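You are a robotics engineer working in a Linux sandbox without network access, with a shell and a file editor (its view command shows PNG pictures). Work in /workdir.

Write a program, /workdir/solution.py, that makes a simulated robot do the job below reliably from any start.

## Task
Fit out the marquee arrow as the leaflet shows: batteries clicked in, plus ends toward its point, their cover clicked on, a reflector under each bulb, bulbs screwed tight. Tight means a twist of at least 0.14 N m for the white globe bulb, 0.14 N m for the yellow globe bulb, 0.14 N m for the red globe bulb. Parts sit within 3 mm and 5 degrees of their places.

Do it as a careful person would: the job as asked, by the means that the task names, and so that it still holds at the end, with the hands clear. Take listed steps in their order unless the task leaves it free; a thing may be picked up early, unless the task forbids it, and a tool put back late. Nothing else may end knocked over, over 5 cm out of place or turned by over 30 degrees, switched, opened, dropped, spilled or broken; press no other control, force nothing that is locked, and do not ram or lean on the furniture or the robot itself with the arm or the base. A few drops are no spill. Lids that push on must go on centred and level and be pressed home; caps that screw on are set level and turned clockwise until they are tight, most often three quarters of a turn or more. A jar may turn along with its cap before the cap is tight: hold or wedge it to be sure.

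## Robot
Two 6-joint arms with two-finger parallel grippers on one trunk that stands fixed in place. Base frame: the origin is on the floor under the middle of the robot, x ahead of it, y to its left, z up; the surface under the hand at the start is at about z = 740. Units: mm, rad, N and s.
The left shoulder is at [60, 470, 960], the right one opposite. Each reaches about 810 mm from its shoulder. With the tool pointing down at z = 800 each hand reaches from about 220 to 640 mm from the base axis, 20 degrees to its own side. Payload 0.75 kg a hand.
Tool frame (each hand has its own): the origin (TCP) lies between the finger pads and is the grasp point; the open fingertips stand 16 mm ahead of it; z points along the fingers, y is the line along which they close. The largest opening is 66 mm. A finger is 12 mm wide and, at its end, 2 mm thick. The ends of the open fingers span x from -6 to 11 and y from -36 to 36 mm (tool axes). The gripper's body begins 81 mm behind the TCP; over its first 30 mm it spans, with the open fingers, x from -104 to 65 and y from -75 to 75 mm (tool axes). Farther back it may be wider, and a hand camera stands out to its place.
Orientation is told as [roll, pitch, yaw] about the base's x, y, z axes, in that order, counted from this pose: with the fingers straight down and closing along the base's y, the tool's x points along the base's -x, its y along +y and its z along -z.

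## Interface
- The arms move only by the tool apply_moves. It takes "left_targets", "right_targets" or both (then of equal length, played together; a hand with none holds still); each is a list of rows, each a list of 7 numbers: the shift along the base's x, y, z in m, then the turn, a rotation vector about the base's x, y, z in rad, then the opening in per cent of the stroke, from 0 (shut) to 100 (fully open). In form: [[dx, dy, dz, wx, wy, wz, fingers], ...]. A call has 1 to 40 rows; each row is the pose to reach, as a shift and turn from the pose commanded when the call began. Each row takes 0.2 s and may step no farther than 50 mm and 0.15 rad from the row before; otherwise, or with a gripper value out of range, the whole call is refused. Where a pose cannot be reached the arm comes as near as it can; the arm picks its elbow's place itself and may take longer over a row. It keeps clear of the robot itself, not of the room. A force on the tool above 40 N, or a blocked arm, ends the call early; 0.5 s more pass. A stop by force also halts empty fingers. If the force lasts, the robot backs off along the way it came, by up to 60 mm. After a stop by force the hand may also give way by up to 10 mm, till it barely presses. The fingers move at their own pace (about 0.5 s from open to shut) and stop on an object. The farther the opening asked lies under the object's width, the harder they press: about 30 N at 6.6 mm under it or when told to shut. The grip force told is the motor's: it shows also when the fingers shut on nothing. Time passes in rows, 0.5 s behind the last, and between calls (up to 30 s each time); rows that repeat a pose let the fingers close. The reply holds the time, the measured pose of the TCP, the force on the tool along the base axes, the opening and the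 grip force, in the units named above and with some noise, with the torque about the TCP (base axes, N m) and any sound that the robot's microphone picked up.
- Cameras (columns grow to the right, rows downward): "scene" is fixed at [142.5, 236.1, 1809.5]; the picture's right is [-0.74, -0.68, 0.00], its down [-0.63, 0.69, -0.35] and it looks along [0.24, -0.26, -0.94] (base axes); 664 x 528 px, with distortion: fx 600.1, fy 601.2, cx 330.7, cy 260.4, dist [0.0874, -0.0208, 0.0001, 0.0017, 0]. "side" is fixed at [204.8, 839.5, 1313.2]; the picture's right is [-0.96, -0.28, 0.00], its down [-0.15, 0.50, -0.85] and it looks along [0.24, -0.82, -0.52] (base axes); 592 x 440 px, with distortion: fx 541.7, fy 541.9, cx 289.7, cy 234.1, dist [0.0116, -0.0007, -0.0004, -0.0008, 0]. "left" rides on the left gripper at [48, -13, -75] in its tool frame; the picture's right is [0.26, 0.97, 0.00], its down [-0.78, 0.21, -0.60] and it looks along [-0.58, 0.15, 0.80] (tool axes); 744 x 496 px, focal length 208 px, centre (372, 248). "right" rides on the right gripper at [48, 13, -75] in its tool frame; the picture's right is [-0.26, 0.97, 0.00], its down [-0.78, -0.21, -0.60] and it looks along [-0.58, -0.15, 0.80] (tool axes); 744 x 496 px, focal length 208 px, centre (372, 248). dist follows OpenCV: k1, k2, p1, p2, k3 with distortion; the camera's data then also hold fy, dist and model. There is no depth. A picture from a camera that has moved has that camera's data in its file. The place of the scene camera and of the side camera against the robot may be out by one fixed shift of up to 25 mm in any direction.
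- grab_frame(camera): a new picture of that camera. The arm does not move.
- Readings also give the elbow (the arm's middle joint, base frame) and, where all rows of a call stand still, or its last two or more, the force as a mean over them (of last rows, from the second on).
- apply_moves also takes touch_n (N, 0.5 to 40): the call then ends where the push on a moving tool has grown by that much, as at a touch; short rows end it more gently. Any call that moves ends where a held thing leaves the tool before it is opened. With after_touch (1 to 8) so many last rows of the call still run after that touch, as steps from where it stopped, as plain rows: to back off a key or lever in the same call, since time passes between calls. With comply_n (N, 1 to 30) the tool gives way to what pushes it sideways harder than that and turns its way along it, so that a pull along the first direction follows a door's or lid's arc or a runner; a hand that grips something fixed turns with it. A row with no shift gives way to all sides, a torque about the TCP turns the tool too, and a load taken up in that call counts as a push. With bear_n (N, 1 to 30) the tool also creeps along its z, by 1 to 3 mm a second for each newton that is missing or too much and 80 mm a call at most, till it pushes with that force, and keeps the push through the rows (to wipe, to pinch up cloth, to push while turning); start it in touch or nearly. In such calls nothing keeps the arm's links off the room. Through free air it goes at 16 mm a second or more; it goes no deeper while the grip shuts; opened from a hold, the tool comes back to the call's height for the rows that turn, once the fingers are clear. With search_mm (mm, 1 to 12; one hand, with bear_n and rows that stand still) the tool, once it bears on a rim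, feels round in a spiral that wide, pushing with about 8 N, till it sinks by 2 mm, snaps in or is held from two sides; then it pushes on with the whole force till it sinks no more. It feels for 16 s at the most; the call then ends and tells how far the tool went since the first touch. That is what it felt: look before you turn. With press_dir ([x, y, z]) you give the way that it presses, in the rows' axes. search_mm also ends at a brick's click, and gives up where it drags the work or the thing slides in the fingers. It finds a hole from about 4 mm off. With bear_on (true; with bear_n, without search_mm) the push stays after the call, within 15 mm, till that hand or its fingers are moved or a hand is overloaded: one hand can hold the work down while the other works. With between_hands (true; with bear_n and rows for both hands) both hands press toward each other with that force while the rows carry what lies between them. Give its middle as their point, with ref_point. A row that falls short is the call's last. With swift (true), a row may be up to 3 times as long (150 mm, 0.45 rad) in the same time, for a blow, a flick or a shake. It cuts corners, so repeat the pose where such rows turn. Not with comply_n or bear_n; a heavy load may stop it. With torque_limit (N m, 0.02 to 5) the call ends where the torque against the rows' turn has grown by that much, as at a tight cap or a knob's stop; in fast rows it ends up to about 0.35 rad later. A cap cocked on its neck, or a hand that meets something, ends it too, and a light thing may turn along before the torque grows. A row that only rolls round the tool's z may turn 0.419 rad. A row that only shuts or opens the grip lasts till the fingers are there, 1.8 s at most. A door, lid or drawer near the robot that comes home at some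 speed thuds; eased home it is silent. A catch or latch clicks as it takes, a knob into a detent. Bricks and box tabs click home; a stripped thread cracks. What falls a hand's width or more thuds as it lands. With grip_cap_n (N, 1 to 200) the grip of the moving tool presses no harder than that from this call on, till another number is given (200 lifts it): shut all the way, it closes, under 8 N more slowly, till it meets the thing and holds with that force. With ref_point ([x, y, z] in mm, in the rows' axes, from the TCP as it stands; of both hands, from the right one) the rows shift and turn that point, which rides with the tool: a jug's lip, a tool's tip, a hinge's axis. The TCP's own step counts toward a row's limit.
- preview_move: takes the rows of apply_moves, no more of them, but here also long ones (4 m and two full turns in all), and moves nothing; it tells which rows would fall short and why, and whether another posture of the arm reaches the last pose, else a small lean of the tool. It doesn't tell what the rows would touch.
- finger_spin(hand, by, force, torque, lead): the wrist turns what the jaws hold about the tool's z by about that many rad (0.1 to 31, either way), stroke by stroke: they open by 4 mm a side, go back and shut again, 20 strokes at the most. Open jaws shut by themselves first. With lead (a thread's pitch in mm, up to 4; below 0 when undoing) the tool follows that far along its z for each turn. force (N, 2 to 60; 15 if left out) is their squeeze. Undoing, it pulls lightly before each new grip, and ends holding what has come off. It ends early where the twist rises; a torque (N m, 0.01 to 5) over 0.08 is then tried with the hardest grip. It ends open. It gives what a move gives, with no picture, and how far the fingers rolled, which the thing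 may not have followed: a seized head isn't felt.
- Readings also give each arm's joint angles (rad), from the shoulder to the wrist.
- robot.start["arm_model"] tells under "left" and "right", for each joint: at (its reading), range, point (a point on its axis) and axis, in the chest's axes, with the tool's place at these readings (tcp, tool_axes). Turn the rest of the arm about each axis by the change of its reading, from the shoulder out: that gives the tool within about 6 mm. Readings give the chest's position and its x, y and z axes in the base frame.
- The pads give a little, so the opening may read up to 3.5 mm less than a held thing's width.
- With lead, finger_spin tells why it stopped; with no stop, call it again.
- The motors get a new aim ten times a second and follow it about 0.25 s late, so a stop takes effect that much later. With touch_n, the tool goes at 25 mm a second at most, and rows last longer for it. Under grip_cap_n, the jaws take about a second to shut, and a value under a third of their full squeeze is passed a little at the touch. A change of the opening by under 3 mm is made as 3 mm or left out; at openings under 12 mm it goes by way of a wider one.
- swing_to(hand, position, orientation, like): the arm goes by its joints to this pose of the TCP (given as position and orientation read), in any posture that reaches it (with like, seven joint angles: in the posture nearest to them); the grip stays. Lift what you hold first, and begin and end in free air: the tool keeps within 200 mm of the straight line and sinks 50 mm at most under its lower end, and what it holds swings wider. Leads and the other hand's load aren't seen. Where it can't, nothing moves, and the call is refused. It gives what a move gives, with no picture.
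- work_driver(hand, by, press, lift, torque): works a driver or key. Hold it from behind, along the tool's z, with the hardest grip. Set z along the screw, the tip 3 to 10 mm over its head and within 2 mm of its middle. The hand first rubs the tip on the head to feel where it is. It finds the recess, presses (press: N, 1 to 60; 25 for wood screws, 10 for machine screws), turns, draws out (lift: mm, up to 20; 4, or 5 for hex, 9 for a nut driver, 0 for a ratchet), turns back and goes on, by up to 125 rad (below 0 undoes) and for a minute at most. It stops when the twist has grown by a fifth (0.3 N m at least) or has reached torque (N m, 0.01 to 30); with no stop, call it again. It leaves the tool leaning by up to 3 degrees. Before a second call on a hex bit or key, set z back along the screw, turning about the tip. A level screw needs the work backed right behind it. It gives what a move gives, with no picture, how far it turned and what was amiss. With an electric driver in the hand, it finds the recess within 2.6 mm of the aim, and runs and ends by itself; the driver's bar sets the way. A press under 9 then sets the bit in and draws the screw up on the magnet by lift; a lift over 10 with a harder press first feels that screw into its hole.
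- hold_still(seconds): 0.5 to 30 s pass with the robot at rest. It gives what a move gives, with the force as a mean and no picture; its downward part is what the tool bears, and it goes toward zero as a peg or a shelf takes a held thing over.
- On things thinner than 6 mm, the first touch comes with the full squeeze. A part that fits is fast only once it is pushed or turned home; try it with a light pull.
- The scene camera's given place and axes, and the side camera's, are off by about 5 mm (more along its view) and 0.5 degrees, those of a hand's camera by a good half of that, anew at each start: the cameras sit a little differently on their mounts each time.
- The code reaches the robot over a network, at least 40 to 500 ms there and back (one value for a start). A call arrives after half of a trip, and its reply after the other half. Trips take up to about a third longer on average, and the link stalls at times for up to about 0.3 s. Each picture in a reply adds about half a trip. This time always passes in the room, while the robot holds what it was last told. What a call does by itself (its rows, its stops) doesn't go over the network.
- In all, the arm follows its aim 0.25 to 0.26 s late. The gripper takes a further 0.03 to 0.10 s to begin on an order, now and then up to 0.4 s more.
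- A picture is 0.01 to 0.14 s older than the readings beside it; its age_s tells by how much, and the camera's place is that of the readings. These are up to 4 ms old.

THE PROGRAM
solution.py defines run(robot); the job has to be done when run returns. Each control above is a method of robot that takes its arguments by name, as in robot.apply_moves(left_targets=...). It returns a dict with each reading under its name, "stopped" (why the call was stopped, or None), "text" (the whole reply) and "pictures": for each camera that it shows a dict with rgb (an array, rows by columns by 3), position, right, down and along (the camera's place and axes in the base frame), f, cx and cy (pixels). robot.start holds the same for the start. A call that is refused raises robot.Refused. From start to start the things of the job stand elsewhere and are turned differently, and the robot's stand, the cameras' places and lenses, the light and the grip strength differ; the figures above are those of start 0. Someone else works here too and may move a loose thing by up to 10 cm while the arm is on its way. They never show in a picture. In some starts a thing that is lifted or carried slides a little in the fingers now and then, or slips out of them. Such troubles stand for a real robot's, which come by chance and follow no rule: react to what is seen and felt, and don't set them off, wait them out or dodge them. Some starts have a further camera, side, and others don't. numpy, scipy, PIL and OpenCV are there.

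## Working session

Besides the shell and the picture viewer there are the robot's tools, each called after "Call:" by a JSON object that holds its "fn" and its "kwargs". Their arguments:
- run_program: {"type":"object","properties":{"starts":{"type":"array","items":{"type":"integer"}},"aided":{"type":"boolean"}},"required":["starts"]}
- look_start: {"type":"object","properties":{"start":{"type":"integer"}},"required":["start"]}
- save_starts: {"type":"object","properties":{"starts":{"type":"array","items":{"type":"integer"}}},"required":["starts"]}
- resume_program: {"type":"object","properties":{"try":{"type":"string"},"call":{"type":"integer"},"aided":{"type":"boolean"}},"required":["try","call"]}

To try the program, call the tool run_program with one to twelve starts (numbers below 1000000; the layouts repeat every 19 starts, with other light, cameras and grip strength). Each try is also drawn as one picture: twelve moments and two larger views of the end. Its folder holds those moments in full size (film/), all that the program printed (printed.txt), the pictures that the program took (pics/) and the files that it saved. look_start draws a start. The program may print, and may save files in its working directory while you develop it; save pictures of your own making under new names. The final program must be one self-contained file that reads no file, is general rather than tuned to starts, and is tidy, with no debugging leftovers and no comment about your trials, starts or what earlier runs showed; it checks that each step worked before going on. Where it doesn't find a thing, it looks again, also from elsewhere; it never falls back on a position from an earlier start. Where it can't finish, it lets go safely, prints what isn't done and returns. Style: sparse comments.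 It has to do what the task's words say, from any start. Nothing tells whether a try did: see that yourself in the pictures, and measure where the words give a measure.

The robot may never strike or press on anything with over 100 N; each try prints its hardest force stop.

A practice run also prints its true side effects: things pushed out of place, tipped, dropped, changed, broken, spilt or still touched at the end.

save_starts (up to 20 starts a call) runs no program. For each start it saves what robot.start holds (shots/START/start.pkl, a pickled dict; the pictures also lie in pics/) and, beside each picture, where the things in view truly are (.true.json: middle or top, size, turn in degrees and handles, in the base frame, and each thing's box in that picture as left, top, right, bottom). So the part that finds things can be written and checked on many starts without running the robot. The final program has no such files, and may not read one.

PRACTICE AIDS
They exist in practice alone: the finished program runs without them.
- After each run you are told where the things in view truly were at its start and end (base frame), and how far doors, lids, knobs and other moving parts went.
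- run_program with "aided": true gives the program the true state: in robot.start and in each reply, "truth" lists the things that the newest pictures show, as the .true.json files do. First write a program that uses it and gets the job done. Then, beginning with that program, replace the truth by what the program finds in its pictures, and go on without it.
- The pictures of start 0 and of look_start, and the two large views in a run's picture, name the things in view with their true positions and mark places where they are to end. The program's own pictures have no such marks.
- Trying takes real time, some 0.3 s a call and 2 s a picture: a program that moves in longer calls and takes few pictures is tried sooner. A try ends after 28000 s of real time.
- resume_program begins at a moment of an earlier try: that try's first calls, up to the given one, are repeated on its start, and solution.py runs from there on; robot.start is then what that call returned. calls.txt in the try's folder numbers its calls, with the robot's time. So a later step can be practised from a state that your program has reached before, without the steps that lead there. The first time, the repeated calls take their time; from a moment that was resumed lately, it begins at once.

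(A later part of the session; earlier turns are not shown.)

```bash
cd /workdir && sed -n 420,560p src/g_hand.py; cat src/h_job.py
```

```text
        return bool(stopped)

    def regrip(self, name, k, squeeze):
        """Takes a bulb that stands in its socket from above, at a stroke's start; tells how high it stands."""
        bench, kind = self.bench, KINDS[name]
        run = self.stroke(Part(name, Pose(kind.pad, DOWNWARD)), bench.arrow * bench.seat(name, k), bench.heights())
        tool = best([(0, pose) for pose in run[:1]], 'the socket is out of reach').shifted(6 * UP)
        if slant(self.tool) > 0.04 or norm(self.tool.p - tool.p) > 9:
            self.move(self.tool.shifted(40 * UP))
            self.travel(tool.shifted(40 * UP), kind.width + 14)
            self.move(tool)
        else:
            self.follow([np.r_[self.q[:5], self.chain.joints(tool)[5]]])
        view = self.look()
        seat = self.see_arrow(view) * bench.seat(name, k)
        fit = locate([view], globe_model, [seat.shifted(z * UP) for z in range(0, 13, 2)], disc(2), [2, 2, 2, 0.01, 0.01, 0.01])
        P('regrip', fit.pose.p - seat.p, fit.score, fit.count, tb(name, seat.p))  #D
        if fit.score < 0.5:
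            bench.begun = None
            raise Trouble('the bulb is not in its socket')
        centre = vec(*seat.p[:2], fit.pose.p[2])
        self.settle(tool.shifted(centre - tool(kind.pad)), 0.8, 3)
        self.grip(0, squeeze)
        self.held = Part(name, self.tool.inv * Pose(centre))
        return centre[2] - seat.p[2]

    def start_thread(self, k):
        next(self.entries(k))
        self.bench.begun = self.held.kind, k
        try:
            self.turn(3.5)
        finally:
            self.let_go(16)

    def screw_home(self, name, k):
        """Turns a bulb that stands in its socket, stroke by stroke, until it is down and tight."""
        squeeze, idle = KINDS[name].squeeze, [0.1]
        for _ in range(9):
            height, start = self.regrip(name, k, squeeze), self.q[5]
            try:
                resists = self.turn(3.0 if height > THREAD - 1 else 0.5) or self.torque[2] > 0.22
                height -= (self.q[5] - start) * PITCH / (2 * math.pi)
                if not resists:
                    idle.append(self.torque[2])
                elif height < 2 and self.tighten(np.median(idle)):
                    return
                squeeze += 4 * (height < -1 and squeeze < 25)
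            finally:
                self.let_go(16)
        raise Trouble('the bulb does not get tight')

    def tighten(self, idle):
        """Twists on until the fingers slide or the torque is far over what the wrist needs by itself."""
        twists = [self.torque[2] - idle]
        while twists[-1] < 0.29 and len(twists) < 12 and self.aim[5] < self.chain.limits[5, 1] - 0.03:
            self.send([self.aim + vec(0, 0, 0, 0, 0, 0.012)] * 2)
            twists.append(self.torque[2] - idle)
        P('tighten', np.array(twists), idle, self.q[5], self.heard)  #D
        return np.mean(twists[-3:] if twists[-1] < 0.29 else twists[-1]) > 0.23

    # Sliding the arrow

    def pull(self, arrows):
        """The best grip on a wall for sliding the arrow through these poses: merit, grip and the poses it serves."""
        bench, points = self.bench, gripper_points(14)
        loads = [drag_load(before, after) for before, after in zip(arrows, arrows[1:])]
        grips = [grip for grip in WALL_GRIPS if self.reaches(arrows[0] * grip, 6)]
        if not grips:
            return 0, None, []
        costs = self.rate([arrows[0] * grip for grip in grips], bench.heights(walls=False), 14)
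        around, options = widened(bench.heights(arrow=False), 4), [(0, None, [])]
        for cost, grip in zip(costs, grips):
            tools, levers = [arrows[0] * grip], []
            for arrow, (force, moment) in zip(arrows[1:] if cost < np.inf else [], loads):
                lever = 0 if central(grip) else abs(moment - np.cross(grip.p, force)[2])
                tool = arrow * grip
                if (np.maximum(np.array(levers + [lever]) - 60, 0).sum() > 120 or not self.reaches(tool, 6)
                        or abs(self.chain.joints(tool)[5] - self.chain.joints(tools[-1])[5]) > 1):
                    break
                tools.append(tool)
                levers.append(lever)
            if levers:
                count = int(np.argmin(np.r_[headroom(around, tools[1:], points) > 0, False]))
                merit = count / (1 + np.mean(levers) / 200 + 0.3 * cost + 0.3 * slant(grip))
                options.append((merit, grip, arrows[1:count + 1]))
        return max(options, key=lambda option: option[0])

    def raise_by(self, rise):
        """Lifts a load by about so many mm; tells the force that it takes."""
        start = self.tool
        for weight in (8, 9.5, 11):
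            self.move(start.shifted(rise * UP), pace=6.0, force=weight * UP)
            P('raise', weight, (self.tool.p - start.p)[2], self.force)  #D
            if (self.tool.p - start.p)[2] > rise / 3:
                break
        return weight

    def slide(self, grip, arrows):
        """Pinches a wall and slides the arrow through the poses; near its middle, the wall is raised a little."""
        bench = self.bench
        self.travel((bench.arrow * grip).shifted(30 * UP), 30)
        self.see_arrow(self.look())
        tool = bench.arrow * grip
        self.move(tool.shifted(15 * UP), opening=14)
        self.move(tool, pace=12.0)
        self.settle(tool, 1.5)
        self.grip(0)
        P('pinch', self.width, self.tool.minus(tool)[:3], tb('arrow'))  #D
        if not 0.3 < self.width < 6:
            self.grip(14)
            raise Trouble('the fingers missed the wall')
        grip = bench.arrow.inv * self.tool
        rise, weight, drag = (7, self.raise_by(7), 1.2) if central(grip) else (0, -1.5, 3.5)
        rows = [self.chain.joints(arrow * grip.shifted(rise * UP), 3.0) for arrow in arrows]
        forces = [drag * after.R @ drag_load(before, after)[0] + weight * UP for before, after in zip([bench.arrow] + arrows, arrows)]
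        stopped = self.follow(rows, force=forces)
        P('slid', weight, self.tool.minus(arrows[-1] * grip), self.force, self.torque, self.width)  #D
        bench.arrow = flat(*state_of(self.tool * grip.inv), ARROW_FOOT)
        if rise:
            self.move(bench.arrow * grip, pace=4.0, force=NO_FORCE)
        self.let_go(12)
        self.move(self.tool.shifted(45 * UP))
        if stopped:
            raise Trouble(stopped)


# ----------------------------------------------------------------- the job

STEPS = ([('battery', k) for k in range(3)] + [('cover', 0)] + [('reflector', k) for k in range(5)]
         + [(BULBS[k], k) for k in range(4, -1, -1)])
# Views of the arrow for calibration: place on the arrow, height, yaw, lean and roll.
CALIBRATION_VIEWS = [(0, 0, 900, 0, 0.3, 0), (60, -30, 865, 0.9, 0.1, 0.15), (-70, 20, 855, -0.9, 0.15, -0.15),
                     (0, 40, 845, 0.3, 0.55, 0.2), (40, 0, 845, -0.5, 0.4, -0.3), (-30, -30, 835, 0, 0, 0)]
GREY_RING = np.vstack([segment(a + 22 * out, b + 22 * out, out, 12, None)[0] for a, b, _, out in walls()])


class Job:
    def __init__(self, robot):
        self.robot, self.bench, self.scene_pose, self.refuted = robot, None, None, []
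        self.hands = [Hand(robot, name) for name in ('left', 'right')]

    @property
    def remaining(self):
        return [step for step in STEPS if not self.bench or step not in self.bench.fitted]

    def scene(self):
        view = View(self.robot.grab_frame(camera='scene')['pictures']['scene'])
        view.pose = self.scene_pose or view.pose
        return view

    def park(self, but=None):
        for hand in self.hands:
            if hand is not but:
                hand.park()

    # Getting to know the table

    def calibrate(self, hand, calibration):
        shoulder, good = hand.chain.base.p, 0
        for k, (u, v, z, yaw, lean, roll) in enumerate(CALIBRATION_VIEWS):
            point = lifted(calibration.arrow(calibration.x)([u, v, 0])[:2], z)
            out = unit((point - shoulder) * [1, 1, 0])
            tool = Pose(point, rot(out * roll) @ pointing(point, heading(out) + yaw, lean).R)
            while hand.chain.span(tool) > hand.SPAN - 5:
                tool = tool.shifted(-10 * out)
            hand.move(tool)
            view = hand.look()
            if k < 3:
                calibration.add_fingers(view)
            good += calibration.add_arrow(view)
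        hand.move(hand.tool.shifted(80 * UP))
        hand.park()
        P('calibrated', hand.name, good, len(calibration.fingers))  #D
        return good >= 4

    def set_up(self):
        self.park()
        for _ in range(4):
            before = find_arrow(self.scene())
            if not before:
                continue
            calibration = Calibration(self.hands, before.pose)
            if not all(self.calibrate(hand, calibration) for hand in self.hands):
                continue
            view = self.scene()
            after = find_arrow(view)
            if after and np.abs(view.project(after.pose(RIM)) - view.project(before.pose(RIM))).max() < 1.5:
                break
        else:
            raise Trouble('the arrow is not found')
        arrow = calibration.arrow(calibration.x)
        self.scene_pose = view.pose = arrow * after.pose.inv * view.pose
        survey = self.survey(view, arrow)
        trays = {name: survey.tray(name) for name in TRAYS}
        if not all(trays.values()):
            raise Trouble('the trays are not found')
        self.bench = Bench(arrow, trays, survey.clutter())
        for hand in self.hands:
            hand.bench = self.bench
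        P('arrow', state_of(arrow), tb('arrow'))  #D
        self.list_parts(survey)

    @staticmethod
    def survey(view, arrow):
        ring = arrow(GREY_RING)
        ring = ring[view.sees(ring)] if view.sees(ring).any() else ring
        return Survey(view, np.median(sample(view.rgb, view.project(ring)), 0))

    def sighted(self, survey, name):
        """Parts of a kind in a picture, set on the ground that lies under them."""
        bench, eye = self.bench, survey.view.pose.p
        for score, pose in survey.things(name):
            def on_ray(z):
                return pose.p + (pose.p - eye) * (z - pose.p[2]) / (pose.p - eye)[2]

            ground = bench.ground_at(pose.p)
            if name in BULBS:
                racked = bench.ground_at(on_ray(IN_RACK)) == RACK_TOP
                pose = Pose(on_ray(IN_RACK if racked else min(ground, RACK_TOP) + KINDS[name].rest))
            else:
                ground = ground if ground != TRAY_RIM else TRAY_FLOOR
                pose = Pose([*on_ray(ground + 9)[:2], ground + KINDS[name].rest], pose.R @ (LYING.R if name == 'battery' else np.eye(3)))
            if ground <= RACK_TOP and sample(bench.inside, cells([pose.p]))[0] > -170:
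                misses = sum(part.kind == name and part.near(pose, 20) for part in self.refuted)
                yield Part(name, pose, eye, score - 0.15 * misses)

    def list_parts(self, survey, keep=False):
        """Notes the likeliest places of the parts that are still to be fitted."""
        bench = self.bench
        busy = bool(bench.begun) or any(hand.held for hand in self.hands)
        wanted = [name for name, _ in self.remaining[busy:]]
        seats = list(bench.fitted) + [('cover', 0)] * ('battery' in wanted) + [bench.begun] * bool(bench.begun)
        seated = [Part(name, bench.arrow * bench.seat(name, k)) for name, k in seats]
        found = bench.loose * keep + [part for name in set(wanted) for part in self.sighted(survey, name)]
        bench.loose = []
        for part in sorted(found, key=lambda part: -part.score):
            alike = [other for other in seated if other.kind == part.kind or (other.kind, part.kind) == ('reflector', 'white')]
            if (not any(part.near(other.pose, 14) for other in alike) and not any(part.near(other.pose, 28) for other in bench.loose)
                    and sum(other.kind == part.kind for other in bench.loose) < wanted.count(part.kind)):
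                bench.loose.append(part)
                P('listed', part.kind, part.pose.p.round(), part.score, tb(part.kind, part.pose.p))  #D

    def look_again(self):
        """Finds the arrow and the loose parts anew in the scene camera's picture."""
        self.park()
        view = self.scene()
        self.find_arrow(view)
        self.list_parts(self.survey(view, self.bench.arrow))

    def find_arrow(self, view):
        fit = find_arrow(view, self.bench.fitted, (8, 8, 0.3, 0.001, 0.001, 0.05))
        P('scene arrow', fit and (state_of(fit.pose), fit.score), 'had', state_of(self.bench.arrow), tb('arrow'))  #D
        if fit:
            self.bench.arrow = flat(*state_of(fit.pose), ARROW_FOOT)

    def search(self, name):
        """A loose part of a kind; if none is known, it is looked for from the scene camera and the hands."""
        bench = self.bench
        places = [(hand, place) for hand in self.hands for place in (bench.trays[hand.name].p, bench.home.p)]
        for look in [None, 'scene'] + places[::1 if name in ('battery', 'reflector') else -1]:
            if look == 'scene':
                self.look_again()
            elif look:
                hand, place = look
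                self.park(but=hand)
                out = (place - hand.chain.base.p) * [1, 1, 0]
                hand.travel(pointing(lifted((hand.chain.base.p + unit(out) * min(norm(out), 560))[:2], 960), heading(out), 0.5))
                self.list_parts(self.survey(hand.look(), bench.arrow), keep=True)
            parts = [part for part in bench.loose if part.kind == name]
            sure = [(self.distance(self.hand_for(part), part), part) for part in parts if part.score > 0.72]
            if sure:
                return best(sure, None)
        return best([(-part.score, part) for part in parts], f'no {name} is found')

    # The work

    @staticmethod
    def distance(hand, part):
        return norm((part.pose.p - hand.chain.base.p)[:2])

    def hand_for(self, part):
        usual = self.hands[part.kind not in ('battery', 'reflector')]
        return min(self.hands, key=lambda hand: (self.distance(hand, part) > 700, hand is not usual))

    def need(self, name, k, hand=None):
        """Which hand has to reach which point of the arrow, and from how far it can."""
        hand = hand or self.hands[name not in ('battery', 'reflector')]
        return hand, self.bench.seat(name, k).p, 645 if name == 'reflector' else 574

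    def arrange(self, needs):
        """Slides the arrow until the first need is met or, with none, until it is back in its place."""
        bench = self.bench
        for _ in range(12):
            state = state_of(bench.arrow)
            if bench.serves(state, *needs[0][:2], needs[0][2] + 10) if needs else bench.at_home(state, 32):
                return
            routes = Routes(bench)
            corners = routes.toward([bench.serves(routes.states, *need) for need in needs] + [bench.at_home(routes.states, 20)])
            way = [np.linspace(a, b, int(norm((b - a) * Routes.LEVER) / 9) + 2)[1:] for a, b in zip(corners, corners[1:])]
            arrows = [bench.arrow] + [flat(*state, ARROW_FOOT) for leg in way for state in leg]
            hand, (_, grip, served) = max(((hand, hand.pull(arrows)) for hand in self.hands), key=lambda o: o[1][0])
            P('route', np.array(corners).round(2).tolist(), hand.name, grip and (grip.p, slant(grip)), len(served), len(arrows) - 1)  #D
            if not served:
                break
            self.park(but=hand)
            hand.slide(grip, served)
            hand.park()
            self.find_arrow(self.scene())
        raise Trouble('the arrow cannot be slid where it is needed')

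    def needs(self, hand=None):
        return [self.need(*self.remaining[0], hand)] + [self.need(*step) for step in self.remaining[1:]]

    def fetch(self, name, k):
        """The hand that holds a part for a seat, the right way round."""
        for _ in range(4):
            part = self.search(name)
            hand = self.hand_for(part)
            self.arrange(self.needs(hand))
            self.park(but=hand)
            if hand.take(part, k):
                return hand
            hand.put_down(self.bench.arrow * self.bench.seat(name, k))
        raise Trouble(f'the {name} cannot be taken the right way round')

    def fit(self, name, k):
        bench = self.bench
        if bench.begun:
            hand = self.hands[1]
            self.arrange(self.needs())
        else:
            hand = next((hand for hand in self.hands if hand.held), None) or self.fetch(name, k)
            (hand.start_thread if name in BULBS else hand.set_in if name == 'reflector' else hand.click_in)(k)
        if bench.begun:
            hand.screw_home(name, k)
        if not hand.seated(name, k):
            raise Trouble(f'the {name} is not in its seat')
        bench.fitted.add((name, k))
        bench.begun, self.refuted = None, []

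    def recover(self, lay_down):
        """Gets the hands clear after a step went wrong, and looks at the table again."""
        for hand in self.hands:
            if hand.held and not hand.holds(hand.held.kind):
                hand.held = None
            if hand.tool.p[2] < 900:
                hand.move(hand.tool.shifted(30 * UP))
            if hand.held and lay_down:
                hand.put_down(self.bench.arrow * self.bench.seat(*self.remaining[0]))
        self.look_again()

    def insist(self, action, *arguments):
        last = None
        for attempt in range(9):
            try:
                if last:
                    self.recover(lay_down=isinstance(last, Awkward) or attempt % 2 == 0)
                return action(*arguments)
            except Trouble as trouble:
                print('Trying again:', trouble)
                P('TROUBLE', trouble)  #D
                checkpoint(self, 'trouble')  #D
                last = trouble
                if isinstance(trouble, Missing):
                    self.refuted.append(trouble.part)
        raise last

    def work(self):
        if not self.bench:
            self.set_up()
        for step in self.remaining:
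            checkpoint(self, step)  #D
            self.insist(self.fit, *step)
        checkpoint(self, 'home')  #D
        self.insist(self.arrange, [])

    def leave(self):
        for hand in self.hands:
            try:
                if hand.held:
                    hand.put_down()
                hand.park()
            except Trouble as trouble:
                print(f'The {hand.name} hand could not be cleared: {trouble}')


def run(robot):
    job = Job(robot)
    try:
        job.work()
    except Trouble as trouble:
        print(f'Not finished ({trouble}). Not done:', ', '.join(f'{name} {k + 1}' for name, k in job.remaining) or 'the arrow is not back in its place')
    job.leave()
```

```bash
cd /workdir && cat src/f_bench.py src/e_survey.py
```

```text
# --------------------------------------------------------------- the bench

BATTERY_SEAT, COVER_SEAT, BULB_SEAT, THREAD, PITCH = 15.0, 16.0, 48.0, 9.0, 3.0
ALL_WAYS = unit(np.array(list(np.ndindex(3, 3, 3))) - 1.0)
LYING = Pose([0, 0, 0], rot_y(math.pi / 2))


class Part:
    def __init__(self, kind, pose, eye=None, score=1.0):
        self.kind, self.pose, self.eye, self.score = kind, pose, eye, score

    def near(self, pose, within):
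        return norm((self.pose.p - pose.p)[:2]) < within

    @property
    def surface(self):
        centres, radii = self.pose(self.balls[:, :3]), self.balls[:, 3:]
        return np.vstack([centres + radii * way for way in ALL_WAYS])

    @property
    def balls(self):
        """Spheres, as x, y, z and radius in its own frame, that together hold the part."""
        if self.kind == 'battery':
            return np.array([[0, 0, z, 7.5] for z in range(-20, 21, 5)])
        if self.kind == 'reflector':
            return np.array([[r * math.cos(a), r * math.sin(a), z, 5] for a in ROUND[::2] for r, z in ((20, 12), (12, 5))])
        if self.kind == 'cover':
            return np.array([[x, y, 4, 6] for x in range(-28, 29, 7) for y in range(-24, 25, 8)]
                            + [[x, 0, 15, 6] for x in range(-10, 11, 5)], float)
        return np.array([[0, 0, 0, GLOBE], [0, 0, -19, 9.5], [0, 0, -27, 6.5], [0, 0, -32, 6.5]])


class Awkward(Trouble):
    """The held part has to be laid down and taken anew."""


class Missing(Trouble):
    def __init__(self, part):
        super().__init__(f'the {part.kind} is not where it was seen')
        self.part = part


@lru_cache(None)
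def gripper_points(opening):
    """Points on the fingers, the gripper's body and the camera, in the tool frame."""
    points = []
    for back in (0, 3, 7, 12, 18, 25, 33, 42, 52, 65, 85):
        for x in np.linspace(max(-1.6 - 0.36 * back, -27), min(8 + 0.2 * back + 0.5 * max(0, back - 50), 27), 3):
            for y in (0.1 * back, min(2.4 + 0.426 * back, 28)):
                points += [[x, side * (opening / 2 + y), 16 - back] for side in (1, -1)]
    points += [[x, y, -81] for x in np.linspace(-104, 65, 12) for y in np.linspace(-75, 75, 11) if min(abs(x), abs(y)) < 46]
    points += [[x, y, -111] for x in (-108, 70) for y in np.linspace(-45, 45, 7)]
    return np.array(points + [[x, y, -68] for x in (40, 60) for y in (-28, -14, 0, 14, 28)])


def cells(points):
    """Columns and rows of points in the maps."""
    return ((np.asarray(points)[..., :2] - GRID[0, 0]) / PIXEL)[..., ::-1]


def stamp(heights, corners, top, filled=True):
    layer, polygon = np.zeros_like(heights), [np.int32(cells(corners) * 16)]
    if filled:
        cv2.fillPoly(layer, polygon, top, shift=4)
    else:
        cv2.polylines(layer, polygon, True, top, 2, shift=4)
    np.maximum(heights, layer, out=heights)


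def stamp_ball(heights, centre, radius):
    column, row = cells(centre).round().astype(int)
    window = slice(max(row - 12, 0), max(row + 13, 0)), slice(max(column - 12, 0), max(column + 13, 0))
    rise = radius ** 2 - ((GRID[window] - centre[:2]) ** 2).sum(-1)
    heights[window] = np.maximum(heights[window], (centre[2] + np.sqrt(np.abs(rise))) * (rise > 0))


def widened(heights, margin):
    size = 2 * round(margin / PIXEL) + 1
    return cv2.dilate(heights, cv2.getStructuringElement(cv2.MORPH_ELLIPSE, (size, size)))


def headroom(heights, poses, points):
    """For each pose, how far the lowest of the points that ride on it is above what lies under it."""
    world = np.einsum('nij,kj->nki', [pose.R for pose in poses], points) + np.array([pose.p for pose in poses])[:, None]
    margin = 0.06 * np.linalg.norm(points, axis=1)
    return (world[..., 2] - margin - sample(heights, cells(world).round())).min(1)


class Bench:
    """What is known of the table: trays, clutter, the arrow with its fitted parts, and loose parts."""

    def __init__(self, arrow, trays, clutter):
        self.arrow, self.home, self.trays = arrow, arrow, trays
        self.loose, self.fitted, self.begun = [], set(), None
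        self.ground = np.full(GRID.shape[:2], TABLE, np.float32)
        for name, tray in trays.items():
            stamp(self.ground, tray(rectangle(*TRAYS[name])), TRAY_FLOOR)
            stamp(self.ground, tray(rectangle(*np.subtract(TRAYS[name], 2))), TRAY_RIM, filled=False)
        stamp(self.ground, trays['right'](rectangle(70, 100, 45)), RACK_TOP)
        corners = np.vstack([trays[name](rectangle(*TRAYS[name])) for name in trays] + [arrow(lifted(OUTLINE, 0))])
        self.known = cv2.convexHull(np.float32(corners[:, :2]))[:, 0].astype(float)
        self.inside = np.float32(depth_inside(self.known, GRID))
        clutter = np.uint8((clutter > 0) & (self.inside < -5))
        depth = cv2.distanceTransform(clutter, cv2.DIST_L2, 3) * PIXEL
        self.ground = np.maximum(self.ground, (TABLE + np.minimum(30 + 1.4 * depth, 150)) * clutter).astype(np.float32)

    @staticmethod
    def seat(kind, k):
        """Where a part belongs, in the arrow's frame."""
        if kind == 'battery':
            return LYING.shifted(HOLDER + [0, (0, SLOT_PITCH, -SLOT_PITCH)[k], BATTERY_SEAT])
        if kind == 'cover':
            return Pose(HOLDER + COVER_SEAT * UP)
        return Pose(SOCKETS[k] + UP * (FLOOR if kind == 'reflector' else BULB_SEAT))

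    def ground_at(self, point):
        return float(sample(self.ground, cells([point]).round())[0])

    def serves(self, states, arm, point, reach):
        """Whether the arm can press down on that point of the arrow, in each of the arrow's states."""
        world = placed(states, point)
        near = np.linalg.norm((world - arm.chain.base.p)[..., :2], axis=-1) < reach
        return (near & (world[..., 0] > PLATE_FRONT + 78) & (sample(self.inside, cells(world)) > 0))[..., 0]

    def at_home(self, states, within):
        return np.linalg.norm(placed(states, OUTLINE) - placed(state_of(self.home), OUTLINE), axis=-1).max(-1) < within

    def heights(self, without=None, arrow=True, walls=True):
        heights, outline = self.ground.copy(), self.arrow(lifted(OUTLINE, 0))
        parts = [part for part in self.loose if arrow or depth_inside(outline, part.pose.p) < -12]
        if arrow:
            stamp(heights, outline, ARROW_FOOT + FLOOR)
            stamp(heights, outline, ARROW_FOOT + WALL_TOP * walls, filled=False)
            stamp(heights, self.arrow(rectangle(29, 28.5, HOLDER[0])), ARROW_FOOT + 22)
            for socket in SOCKETS:
                stamp(heights, self.arrow(arc(socket, SOCKET_RADIUS, ROUND, None)[0]), ARROW_FOOT + SOCKET_TOP)
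            parts += [Part(kind, self.arrow * self.seat(kind, k)) for kind, k in self.fitted]
        for part in parts:
            if part is not without:
                for ball in part.balls:
                    stamp_ball(heights, part.pose(ball[:3]), ball[3])
        return heights


# -------------------------------------------------------- moving the arrow

RIM = np.vstack([segment(a, b, out, int(norm(b - a) / 12) + 2, None)[0] for a, b, _, out in walls()])
WEIGHT_CENTRE, OVERHANG = vec(-10, 0, 0), 125


def state_of(arrow):
    return vec(*arrow.p[:2], arrow.yaw)


def placed(states, points):
    """Where points of the arrow lie in each state."""
    x, y, yaw = np.moveaxis(np.asarray(states)[..., None], -2, 0)
    c, s, (u, v) = np.cos(yaw), np.sin(yaw), np.atleast_2d(points).T[:2]
    return lifted(np.stack([x + c * u - s * v, y + s * u + c * v], -1), TABLE)


def drag_load(before, after):
    """Force and moment about its origin that slide the arrow, per unit of friction, in its own frame."""
    feet = lifted(OUTLINE, 0)
    ways = unit((before.inv * after)(feet) - feet)
    return ways.mean(0), np.cross(feet, ways).mean(0)[2]


class Routes:
    """The ways along which the arrow can slide over the table from where it is. A state is x, y, yaw."""

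    STEP = vec(10, 10, math.radians(7.5))
    LEVER = vec(1, 1, 160)

    def __init__(self, bench):
        self.bench, self.start = bench, state_of(bench.arrow)
        blocked = (bench.heights(arrow=False) > TABLE + 1) | (GRID[..., 0] < PLATE_FRONT - 10)
        blocked |= bench.inside < np.where(GRID[..., 0] > bench.known[:, 0].mean(), -60, -OVERHANG)
        self.gaps = cv2.distanceTransform(np.uint8(~blocked), cv2.DIST_L2, 5) * PIXEL - 1
        self.least = min(6.0, float(self.gap(self.start)) - 2)
        counts = vec(30, 24, 24).astype(int)
        axes = [np.arange(-n, n + (k < 2)) for k, n in enumerate(counts)]
        self.states = self.start + np.stack(np.meshgrid(*axes, indexing='ij'), -1) * self.STEP
        gap = np.stack([self.gap(states) for states in self.states])
        toll = np.where(gap >= self.least, 1 + (np.maximum(0, 25 - gap) / 9) ** 2, np.inf)
        toll[[0, -1]] = toll[:, [0, -1]] = np.inf
        index, links = np.arange(toll.size).reshape(toll.shape), []
        for step in np.array(list(np.ndindex(3, 3, 3))[14:]) - 1:
            cost = norm(step * self.STEP * self.LEVER) * (toll + np.roll(toll, step, (0, 1, 2))) / 2
            links.append([a[np.isfinite(cost)] for a in (cost, index, np.roll(index, step, (0, 1, 2)))])
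        cost, a, b = (np.concatenate(column) for column in zip(*links))
        self.links = np.r_[cost, cost], np.r_[a, b], np.r_[b, a]
        self.states, self.toll = self.states.reshape(-1, 3), toll.ravel()
        self.costs, self.before = self.spread(np.where(index == index[tuple(counts)], 0, np.inf).ravel())

    def spread(self, prices):
        """For each state the least sum of a way's cost and the price at its end; and the next state on it."""
        count, ends, (cost, a, b) = len(prices), np.flatnonzero(np.isfinite(prices)), self.links
        graph = csr_matrix((np.r_[cost, prices[ends] + 1], (np.r_[a, np.full(len(ends), count)], np.r_[b, ends])),
                           shape=(count + 1,) * 2)
        return [column[:count] for column in csgraph.dijkstra(graph, indices=count, return_predecessors=True)]

    def gap(self, states):
        """The arrow's distance from other things; below zero where it might tip off the table."""
        held = sample(self.bench.inside, cells(placed(states, WEIGHT_CENTRE)))[..., 0] > 25
        return np.where(held, sample(self.gaps, cells(placed(states, RIM))).min(-1), -99)

    def toward(self, goals):
        """Corners of the way to the first of some sets of states, with an eye on the later ones."""
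        prices = np.zeros(len(self.states))
        for goal in goals[:0:-1]:
            if np.isfinite(self.costs[goal]).any():
                prices = np.where(goal, prices + 3 * self.toll, np.inf)
                prices = np.minimum(prices, self.spread(prices)[0] + 250)
        total = np.where(goals[0], self.costs + prices + 10 * self.toll, np.inf)
        if not np.isfinite(total.min()):
            raise Trouble('the arrow cannot be slid into reach')
        way = [int(np.argmin(total))]
        while self.before[way[-1]] < len(total):
            way.append(self.before[way[-1]])
        way = self.states[way[::-1]]
        way[:, 2] = np.unwrap(way[:, 2])
        gaps, corners, k = self.gap(way), [way[0]], 0
        while k < len(way) - 1:
            k = next(n for n in range(len(way) - 1, k, -1) if n == k + 1 or self.direct(way[k:n + 1], gaps[k:n + 1]))
            corners.append(way[k])
        return corners

    def direct(self, way, gaps):
        wanted = np.minimum(np.interp(np.linspace(0, 1, 40), np.linspace(0, 1, len(gaps)), gaps) - 3, 16)
        return bool((self.gap(np.linspace(way[0], way[-1], 40)) >= np.maximum(wanted, self.least - 1)).all())


# -------------------------------------------------------------- the survey

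PIXEL = 2.0
GRID = np.stack(np.meshgrid(np.arange(60, 900, PIXEL), np.arange(-760, 760, PIXEL), indexing='ij'), -1)


def lifted(xy, z):
    xy = np.asarray(xy, float)
    return np.concatenate([xy, np.full(xy.shape[:-1] + (1,), z)], -1)


def from_above(view, z):
    """The picture laid on a level plane, and where it is valid."""
    uv = view.project(lifted(GRID, z))
    ahead = (lifted(GRID, z) - view.pose.p) @ view.pose.R[:, 2] > 1
    return sample(view.rgb, uv), (sample(view.hidden, uv) == 0) & ahead


def stencil(layers, yaw, radius):
    """A filter that takes a weighted mean over each of some regions: (weight, test of x and y)."""
    steps = np.arange(-int(radius / PIXEL), int(radius / PIXEL) + 1) * PIXEL
    x, y = np.meshgrid(steps, steps, indexing='ij')
    x, y = x * math.cos(yaw) + y * math.sin(yaw), y * math.cos(yaw) - x * math.sin(yaw)
    return np.float32(sum(weight * test(x, y) / test(x, y).sum() for weight, test in layers))


def match(terms, yaws, radius):
    """The best score over yaws, at each place, of (map, layers) terms; and that yaw."""
    best, turn = np.full(GRID.shape[:2], -9, np.float32), np.zeros(GRID.shape[:2])
    for yaw in yaws:
        score = sum(cv2.filter2D(np.float32(image), -1, stencil(layers, yaw, radius), borderType=cv2.BORDER_CONSTANT)
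                    for image, layers in terms)
        turn[score > best] = yaw
        best = np.maximum(best, score)
    return best, turn


def peaks(score, turn, z, least, apart, most):
    score, found = score.copy(), []
    while len(found) < most and score.max() > least:
        k = np.unravel_index(np.argmax(score), score.shape)
        found.append((float(score[k]), flat(*GRID[k], turn[k], z)))
        score[np.linalg.norm(GRID - GRID[k], axis=-1) < apart] = -9
    return found


def depth_inside(polygon, xy):
    """Distance from a polygon's edge, below zero outside."""
    xy = np.asarray(xy, float)[..., :2]
    nearest, inside = np.full(xy.shape[:-1], np.inf), np.zeros(xy.shape[:-1], bool)
    for a, b in zip(polygon[:, :2], np.roll(polygon[:, :2], -1, 0)):
        d, e = xy - a, b - a
        t = np.clip(d @ e / (e @ e), 0, 1)
        nearest = np.minimum(nearest, np.hypot(d[..., 0] - t * e[0], d[..., 1] - t * e[1]))
        crosses = (a[1] > xy[..., 1]) != (b[1] > xy[..., 1])
        inside ^= crosses & ((d[..., 0] * e[1] - d[..., 1] * e[0]) * e[1] < 0)
    return np.where(inside, nearest, -nearest)


def find_arrow(view, fitted=(), spread=(8, 8, 15, 0.01, 0.01, 0.05)):
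    """The arrow's pose as this view has it, or None."""
    image, valid = from_above(view, ARROW_FOOT + 12)
    red = np.clip(strength(image, 'red') / (image.mean(-1) + 20) * 4 - 0.3, 0, 1) * valid
    red = cv2.GaussianBlur(red, (0, 0), 1.5)
    steps = np.arange(-210, 211, 1.0)
    depth = np.float32(depth_inside(OUTLINE, np.stack(np.meshgrid(steps, steps, indexing='ij'), -1)))

    def band(low, high):
        return lambda x, y: np.abs(sample(depth, np.stack([y, x], -1) + 210) - (low + high) / 2) < (high - low) / 2

    layers = [(1, band(-2, 5)), (-1, band(14, 30))]
    found = peaks(*match([(red, layers)], np.radians(np.arange(0, 360, 3)), 205), ARROW_FOOT, 0.08, 60, 2)
    fits = [Fit([view], arrow_model(fitted), pose, spread, (6, 4, 3, 2)) for _, pose in found]
    return max((fit for fit in fits if fit.score > 0.35), key=lambda fit: fit.count, default=None)


# Colours against the table's grey: ranges of log(red / green), log(blue / green), log(brightness).
COLOURS = {'red': ((0.7, 9), (-0.8, 0.4), (-1.5, 0.6)),
           'yellow': ((0.02, 0.38), (-9, -0.7), (-1.0, 0.7)),
           'white': ((-0.09, 0.06), (-0.06, 0.14), (0.2, 9)),
           'silver': ((-0.1, 0.03), (0.015, 0.16), (-0.15, 9)),
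           'paper': ((-0.09, 0.09), (-0.08, 0.14), (0.3, 9)),
           'cloth': ((0.36, 0.9), (-9, -0.45), (-1.6, 0.4)),
           'green': ((-9, -0.2), (-0.7, 0), (-1.5, 0.5)),
           'dark': ((-0.25, 0.12), (-0.12, 0.3), (-9, -0.65)),
           'wood': ((0.035, 0.35), (-0.5, -0.09), (-1.0, 0.6)),
           'rack': ((0.13, 0.35), (-0.5, -0.12), (-1.0, -0.15))}
TRAYS = {'left': (160, 115), 'right': (140, 115)}
TRAY_FLOOR, TRAY_RIM, RACK_TOP = TABLE + 4, TABLE + 13, TABLE + 19


def share(rgb, grey, colour):
    """How well each pixel has a colour, from 0 to 1."""
    rgb = (rgb + 2) / (grey + 2)
    values = np.log(rgb[..., 0] / rgb[..., 1]), np.log(rgb[..., 2] / rgb[..., 1]), np.log(rgb.mean(-1))
    result = 1.0
    for value, (low, high), soft in zip(values, COLOURS[colour], (0.04, 0.05, 0.16)):
        result = result * np.clip(np.minimum(value - low, high - value) / soft + 0.5, 0, 1)
    return result


def box(half_x, half_y, x0=0.0):
    return lambda x, y: (np.abs(x - x0) <= half_x) & (np.abs(y) <= half_y)


def frame(half_x, half_y, low, high, x0=0.0):
    return lambda x, y: box(half_x + high, half_y + high, x0)(x, y) & ~box(half_x + low, half_y + low, x0)(x, y)


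def ring(low, high):
    return lambda x, y: (np.hypot(x, y) >= low) & (np.hypot(x, y) <= high)


def rectangle(half_x, half_y, x0=0.0):
    return np.array([[x0 + sx * half_x, sy * half_y, 0] for sx, sy in ((-1, -1), (1, -1), (1, 1), (-1, 1))], float)


def tray_model(half):
    def edges(eye):
        corners, parts = rectangle(*half), []
        for a, b in zip(corners, np.roll(corners, -1, 0)):
            out = np.cross(unit(b - a), UP)
            z = UP * (0 if (eye - a) @ out > 0 else TRAY_RIM - TABLE)
            parts.append(segment(a + z, b + z, out, 30, 'wood'))
        return merged(parts)
    return edges


class Survey:
    """Finds things in a picture from above, by colour and shape."""

    def __init__(self, view, grey):
        self.view, self.grey, self.planes = view, grey, {}

    def colour(self, name, z):
        if z not in self.planes:
            self.planes[z] = from_above(self.view, z)
        image, valid = self.planes[z]
        return share(image, self.grey, name) * valid

    def tray(self, name):
        half = TRAYS[name]
        terms = [(self.colour('wood', TRAY_FLOOR + 2), [(1, frame(*half, -30, -2)), (-1, frame(*half, 4, 24))]),
                 (self.colour('rack', RACK_TOP), [(0.7 if name == 'right' else -0.7, box(66, 96, 45))])]
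        found = peaks(*match(terms, np.radians(np.arange(0, 360, 4)), 230), TABLE, 0.35, 100, 1)
        return found and Fit([self.view], tray_model(half), found[0][1], [5, 5, 0.1, 1e-3, 1e-3, 0.04], (5, 3, 2)).pose

    def clutter(self):
        """Where the leaflet's board or a cloth stands or hides the table."""
        image = np.uint8(self.colour('paper', TABLE) + self.colour('cloth', TABLE) > 0.5)
        outlines, _ = cv2.findContours(cv2.morphologyEx(image, cv2.MORPH_OPEN, np.ones((3, 3), np.uint8)),
                                       cv2.RETR_EXTERNAL, cv2.CHAIN_APPROX_SIMPLE)
        image[:] = 0
        for outline in outlines:
            if cv2.contourArea(outline) * PIXEL ** 2 > 70 ** 2:
                cv2.fillConvexPoly(image, cv2.convexHull(outline), 1)
        return image

    def things(self, kind):
        """Scores and rough poses of loose parts of a kind, the likeliest first."""
        yaws, z = [0.0], TABLE + 12
        white = self.colour('white', z)
        if kind == 'battery':
            yaws = np.radians(np.arange(0, 360, 10))
            green = self.colour('green', z)
            terms = [(green, [(0.8, box(14, 4, -8)), (-1, frame(17, 7, 3, 9, -8))]),
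                     (white, [(0.3, box(5, 4, 16)), (-0.6, frame(25, 7, 4, 14))])]
        elif kind == 'cover':
            yaws = np.radians(np.arange(0, 180, 6))
            terms = [(self.colour('dark', z), [(1, box(30, 26)), (-1.2, frame(32, 28, 5, 14))]),
                     (white, [(-0.6, frame(32, 28, 5, 14))])]
        elif kind == 'reflector':
            silver = np.maximum(white, self.colour('silver', z))
            terms = [(silver, [(1, ring(13, 22)), (-0.4, ring(0, 6)), (-0.8, ring(29, 36))])]
        else:
            found = []
            for z in (TABLE + 21, TABLE + 43):
                terms = [(self.colour(kind, z), [(0.6, ring(0, 7)), (0.4, ring(8, 16)), (-1, ring(24, 32))])]
                found += peaks(*match(terms, yaws, 34), z, 0.4, 30, 5)
            return sorted(found, key=lambda f: -f[0])
        return peaks(*match(terms, yaws, 64), z, 0.35, 25, 8)
```

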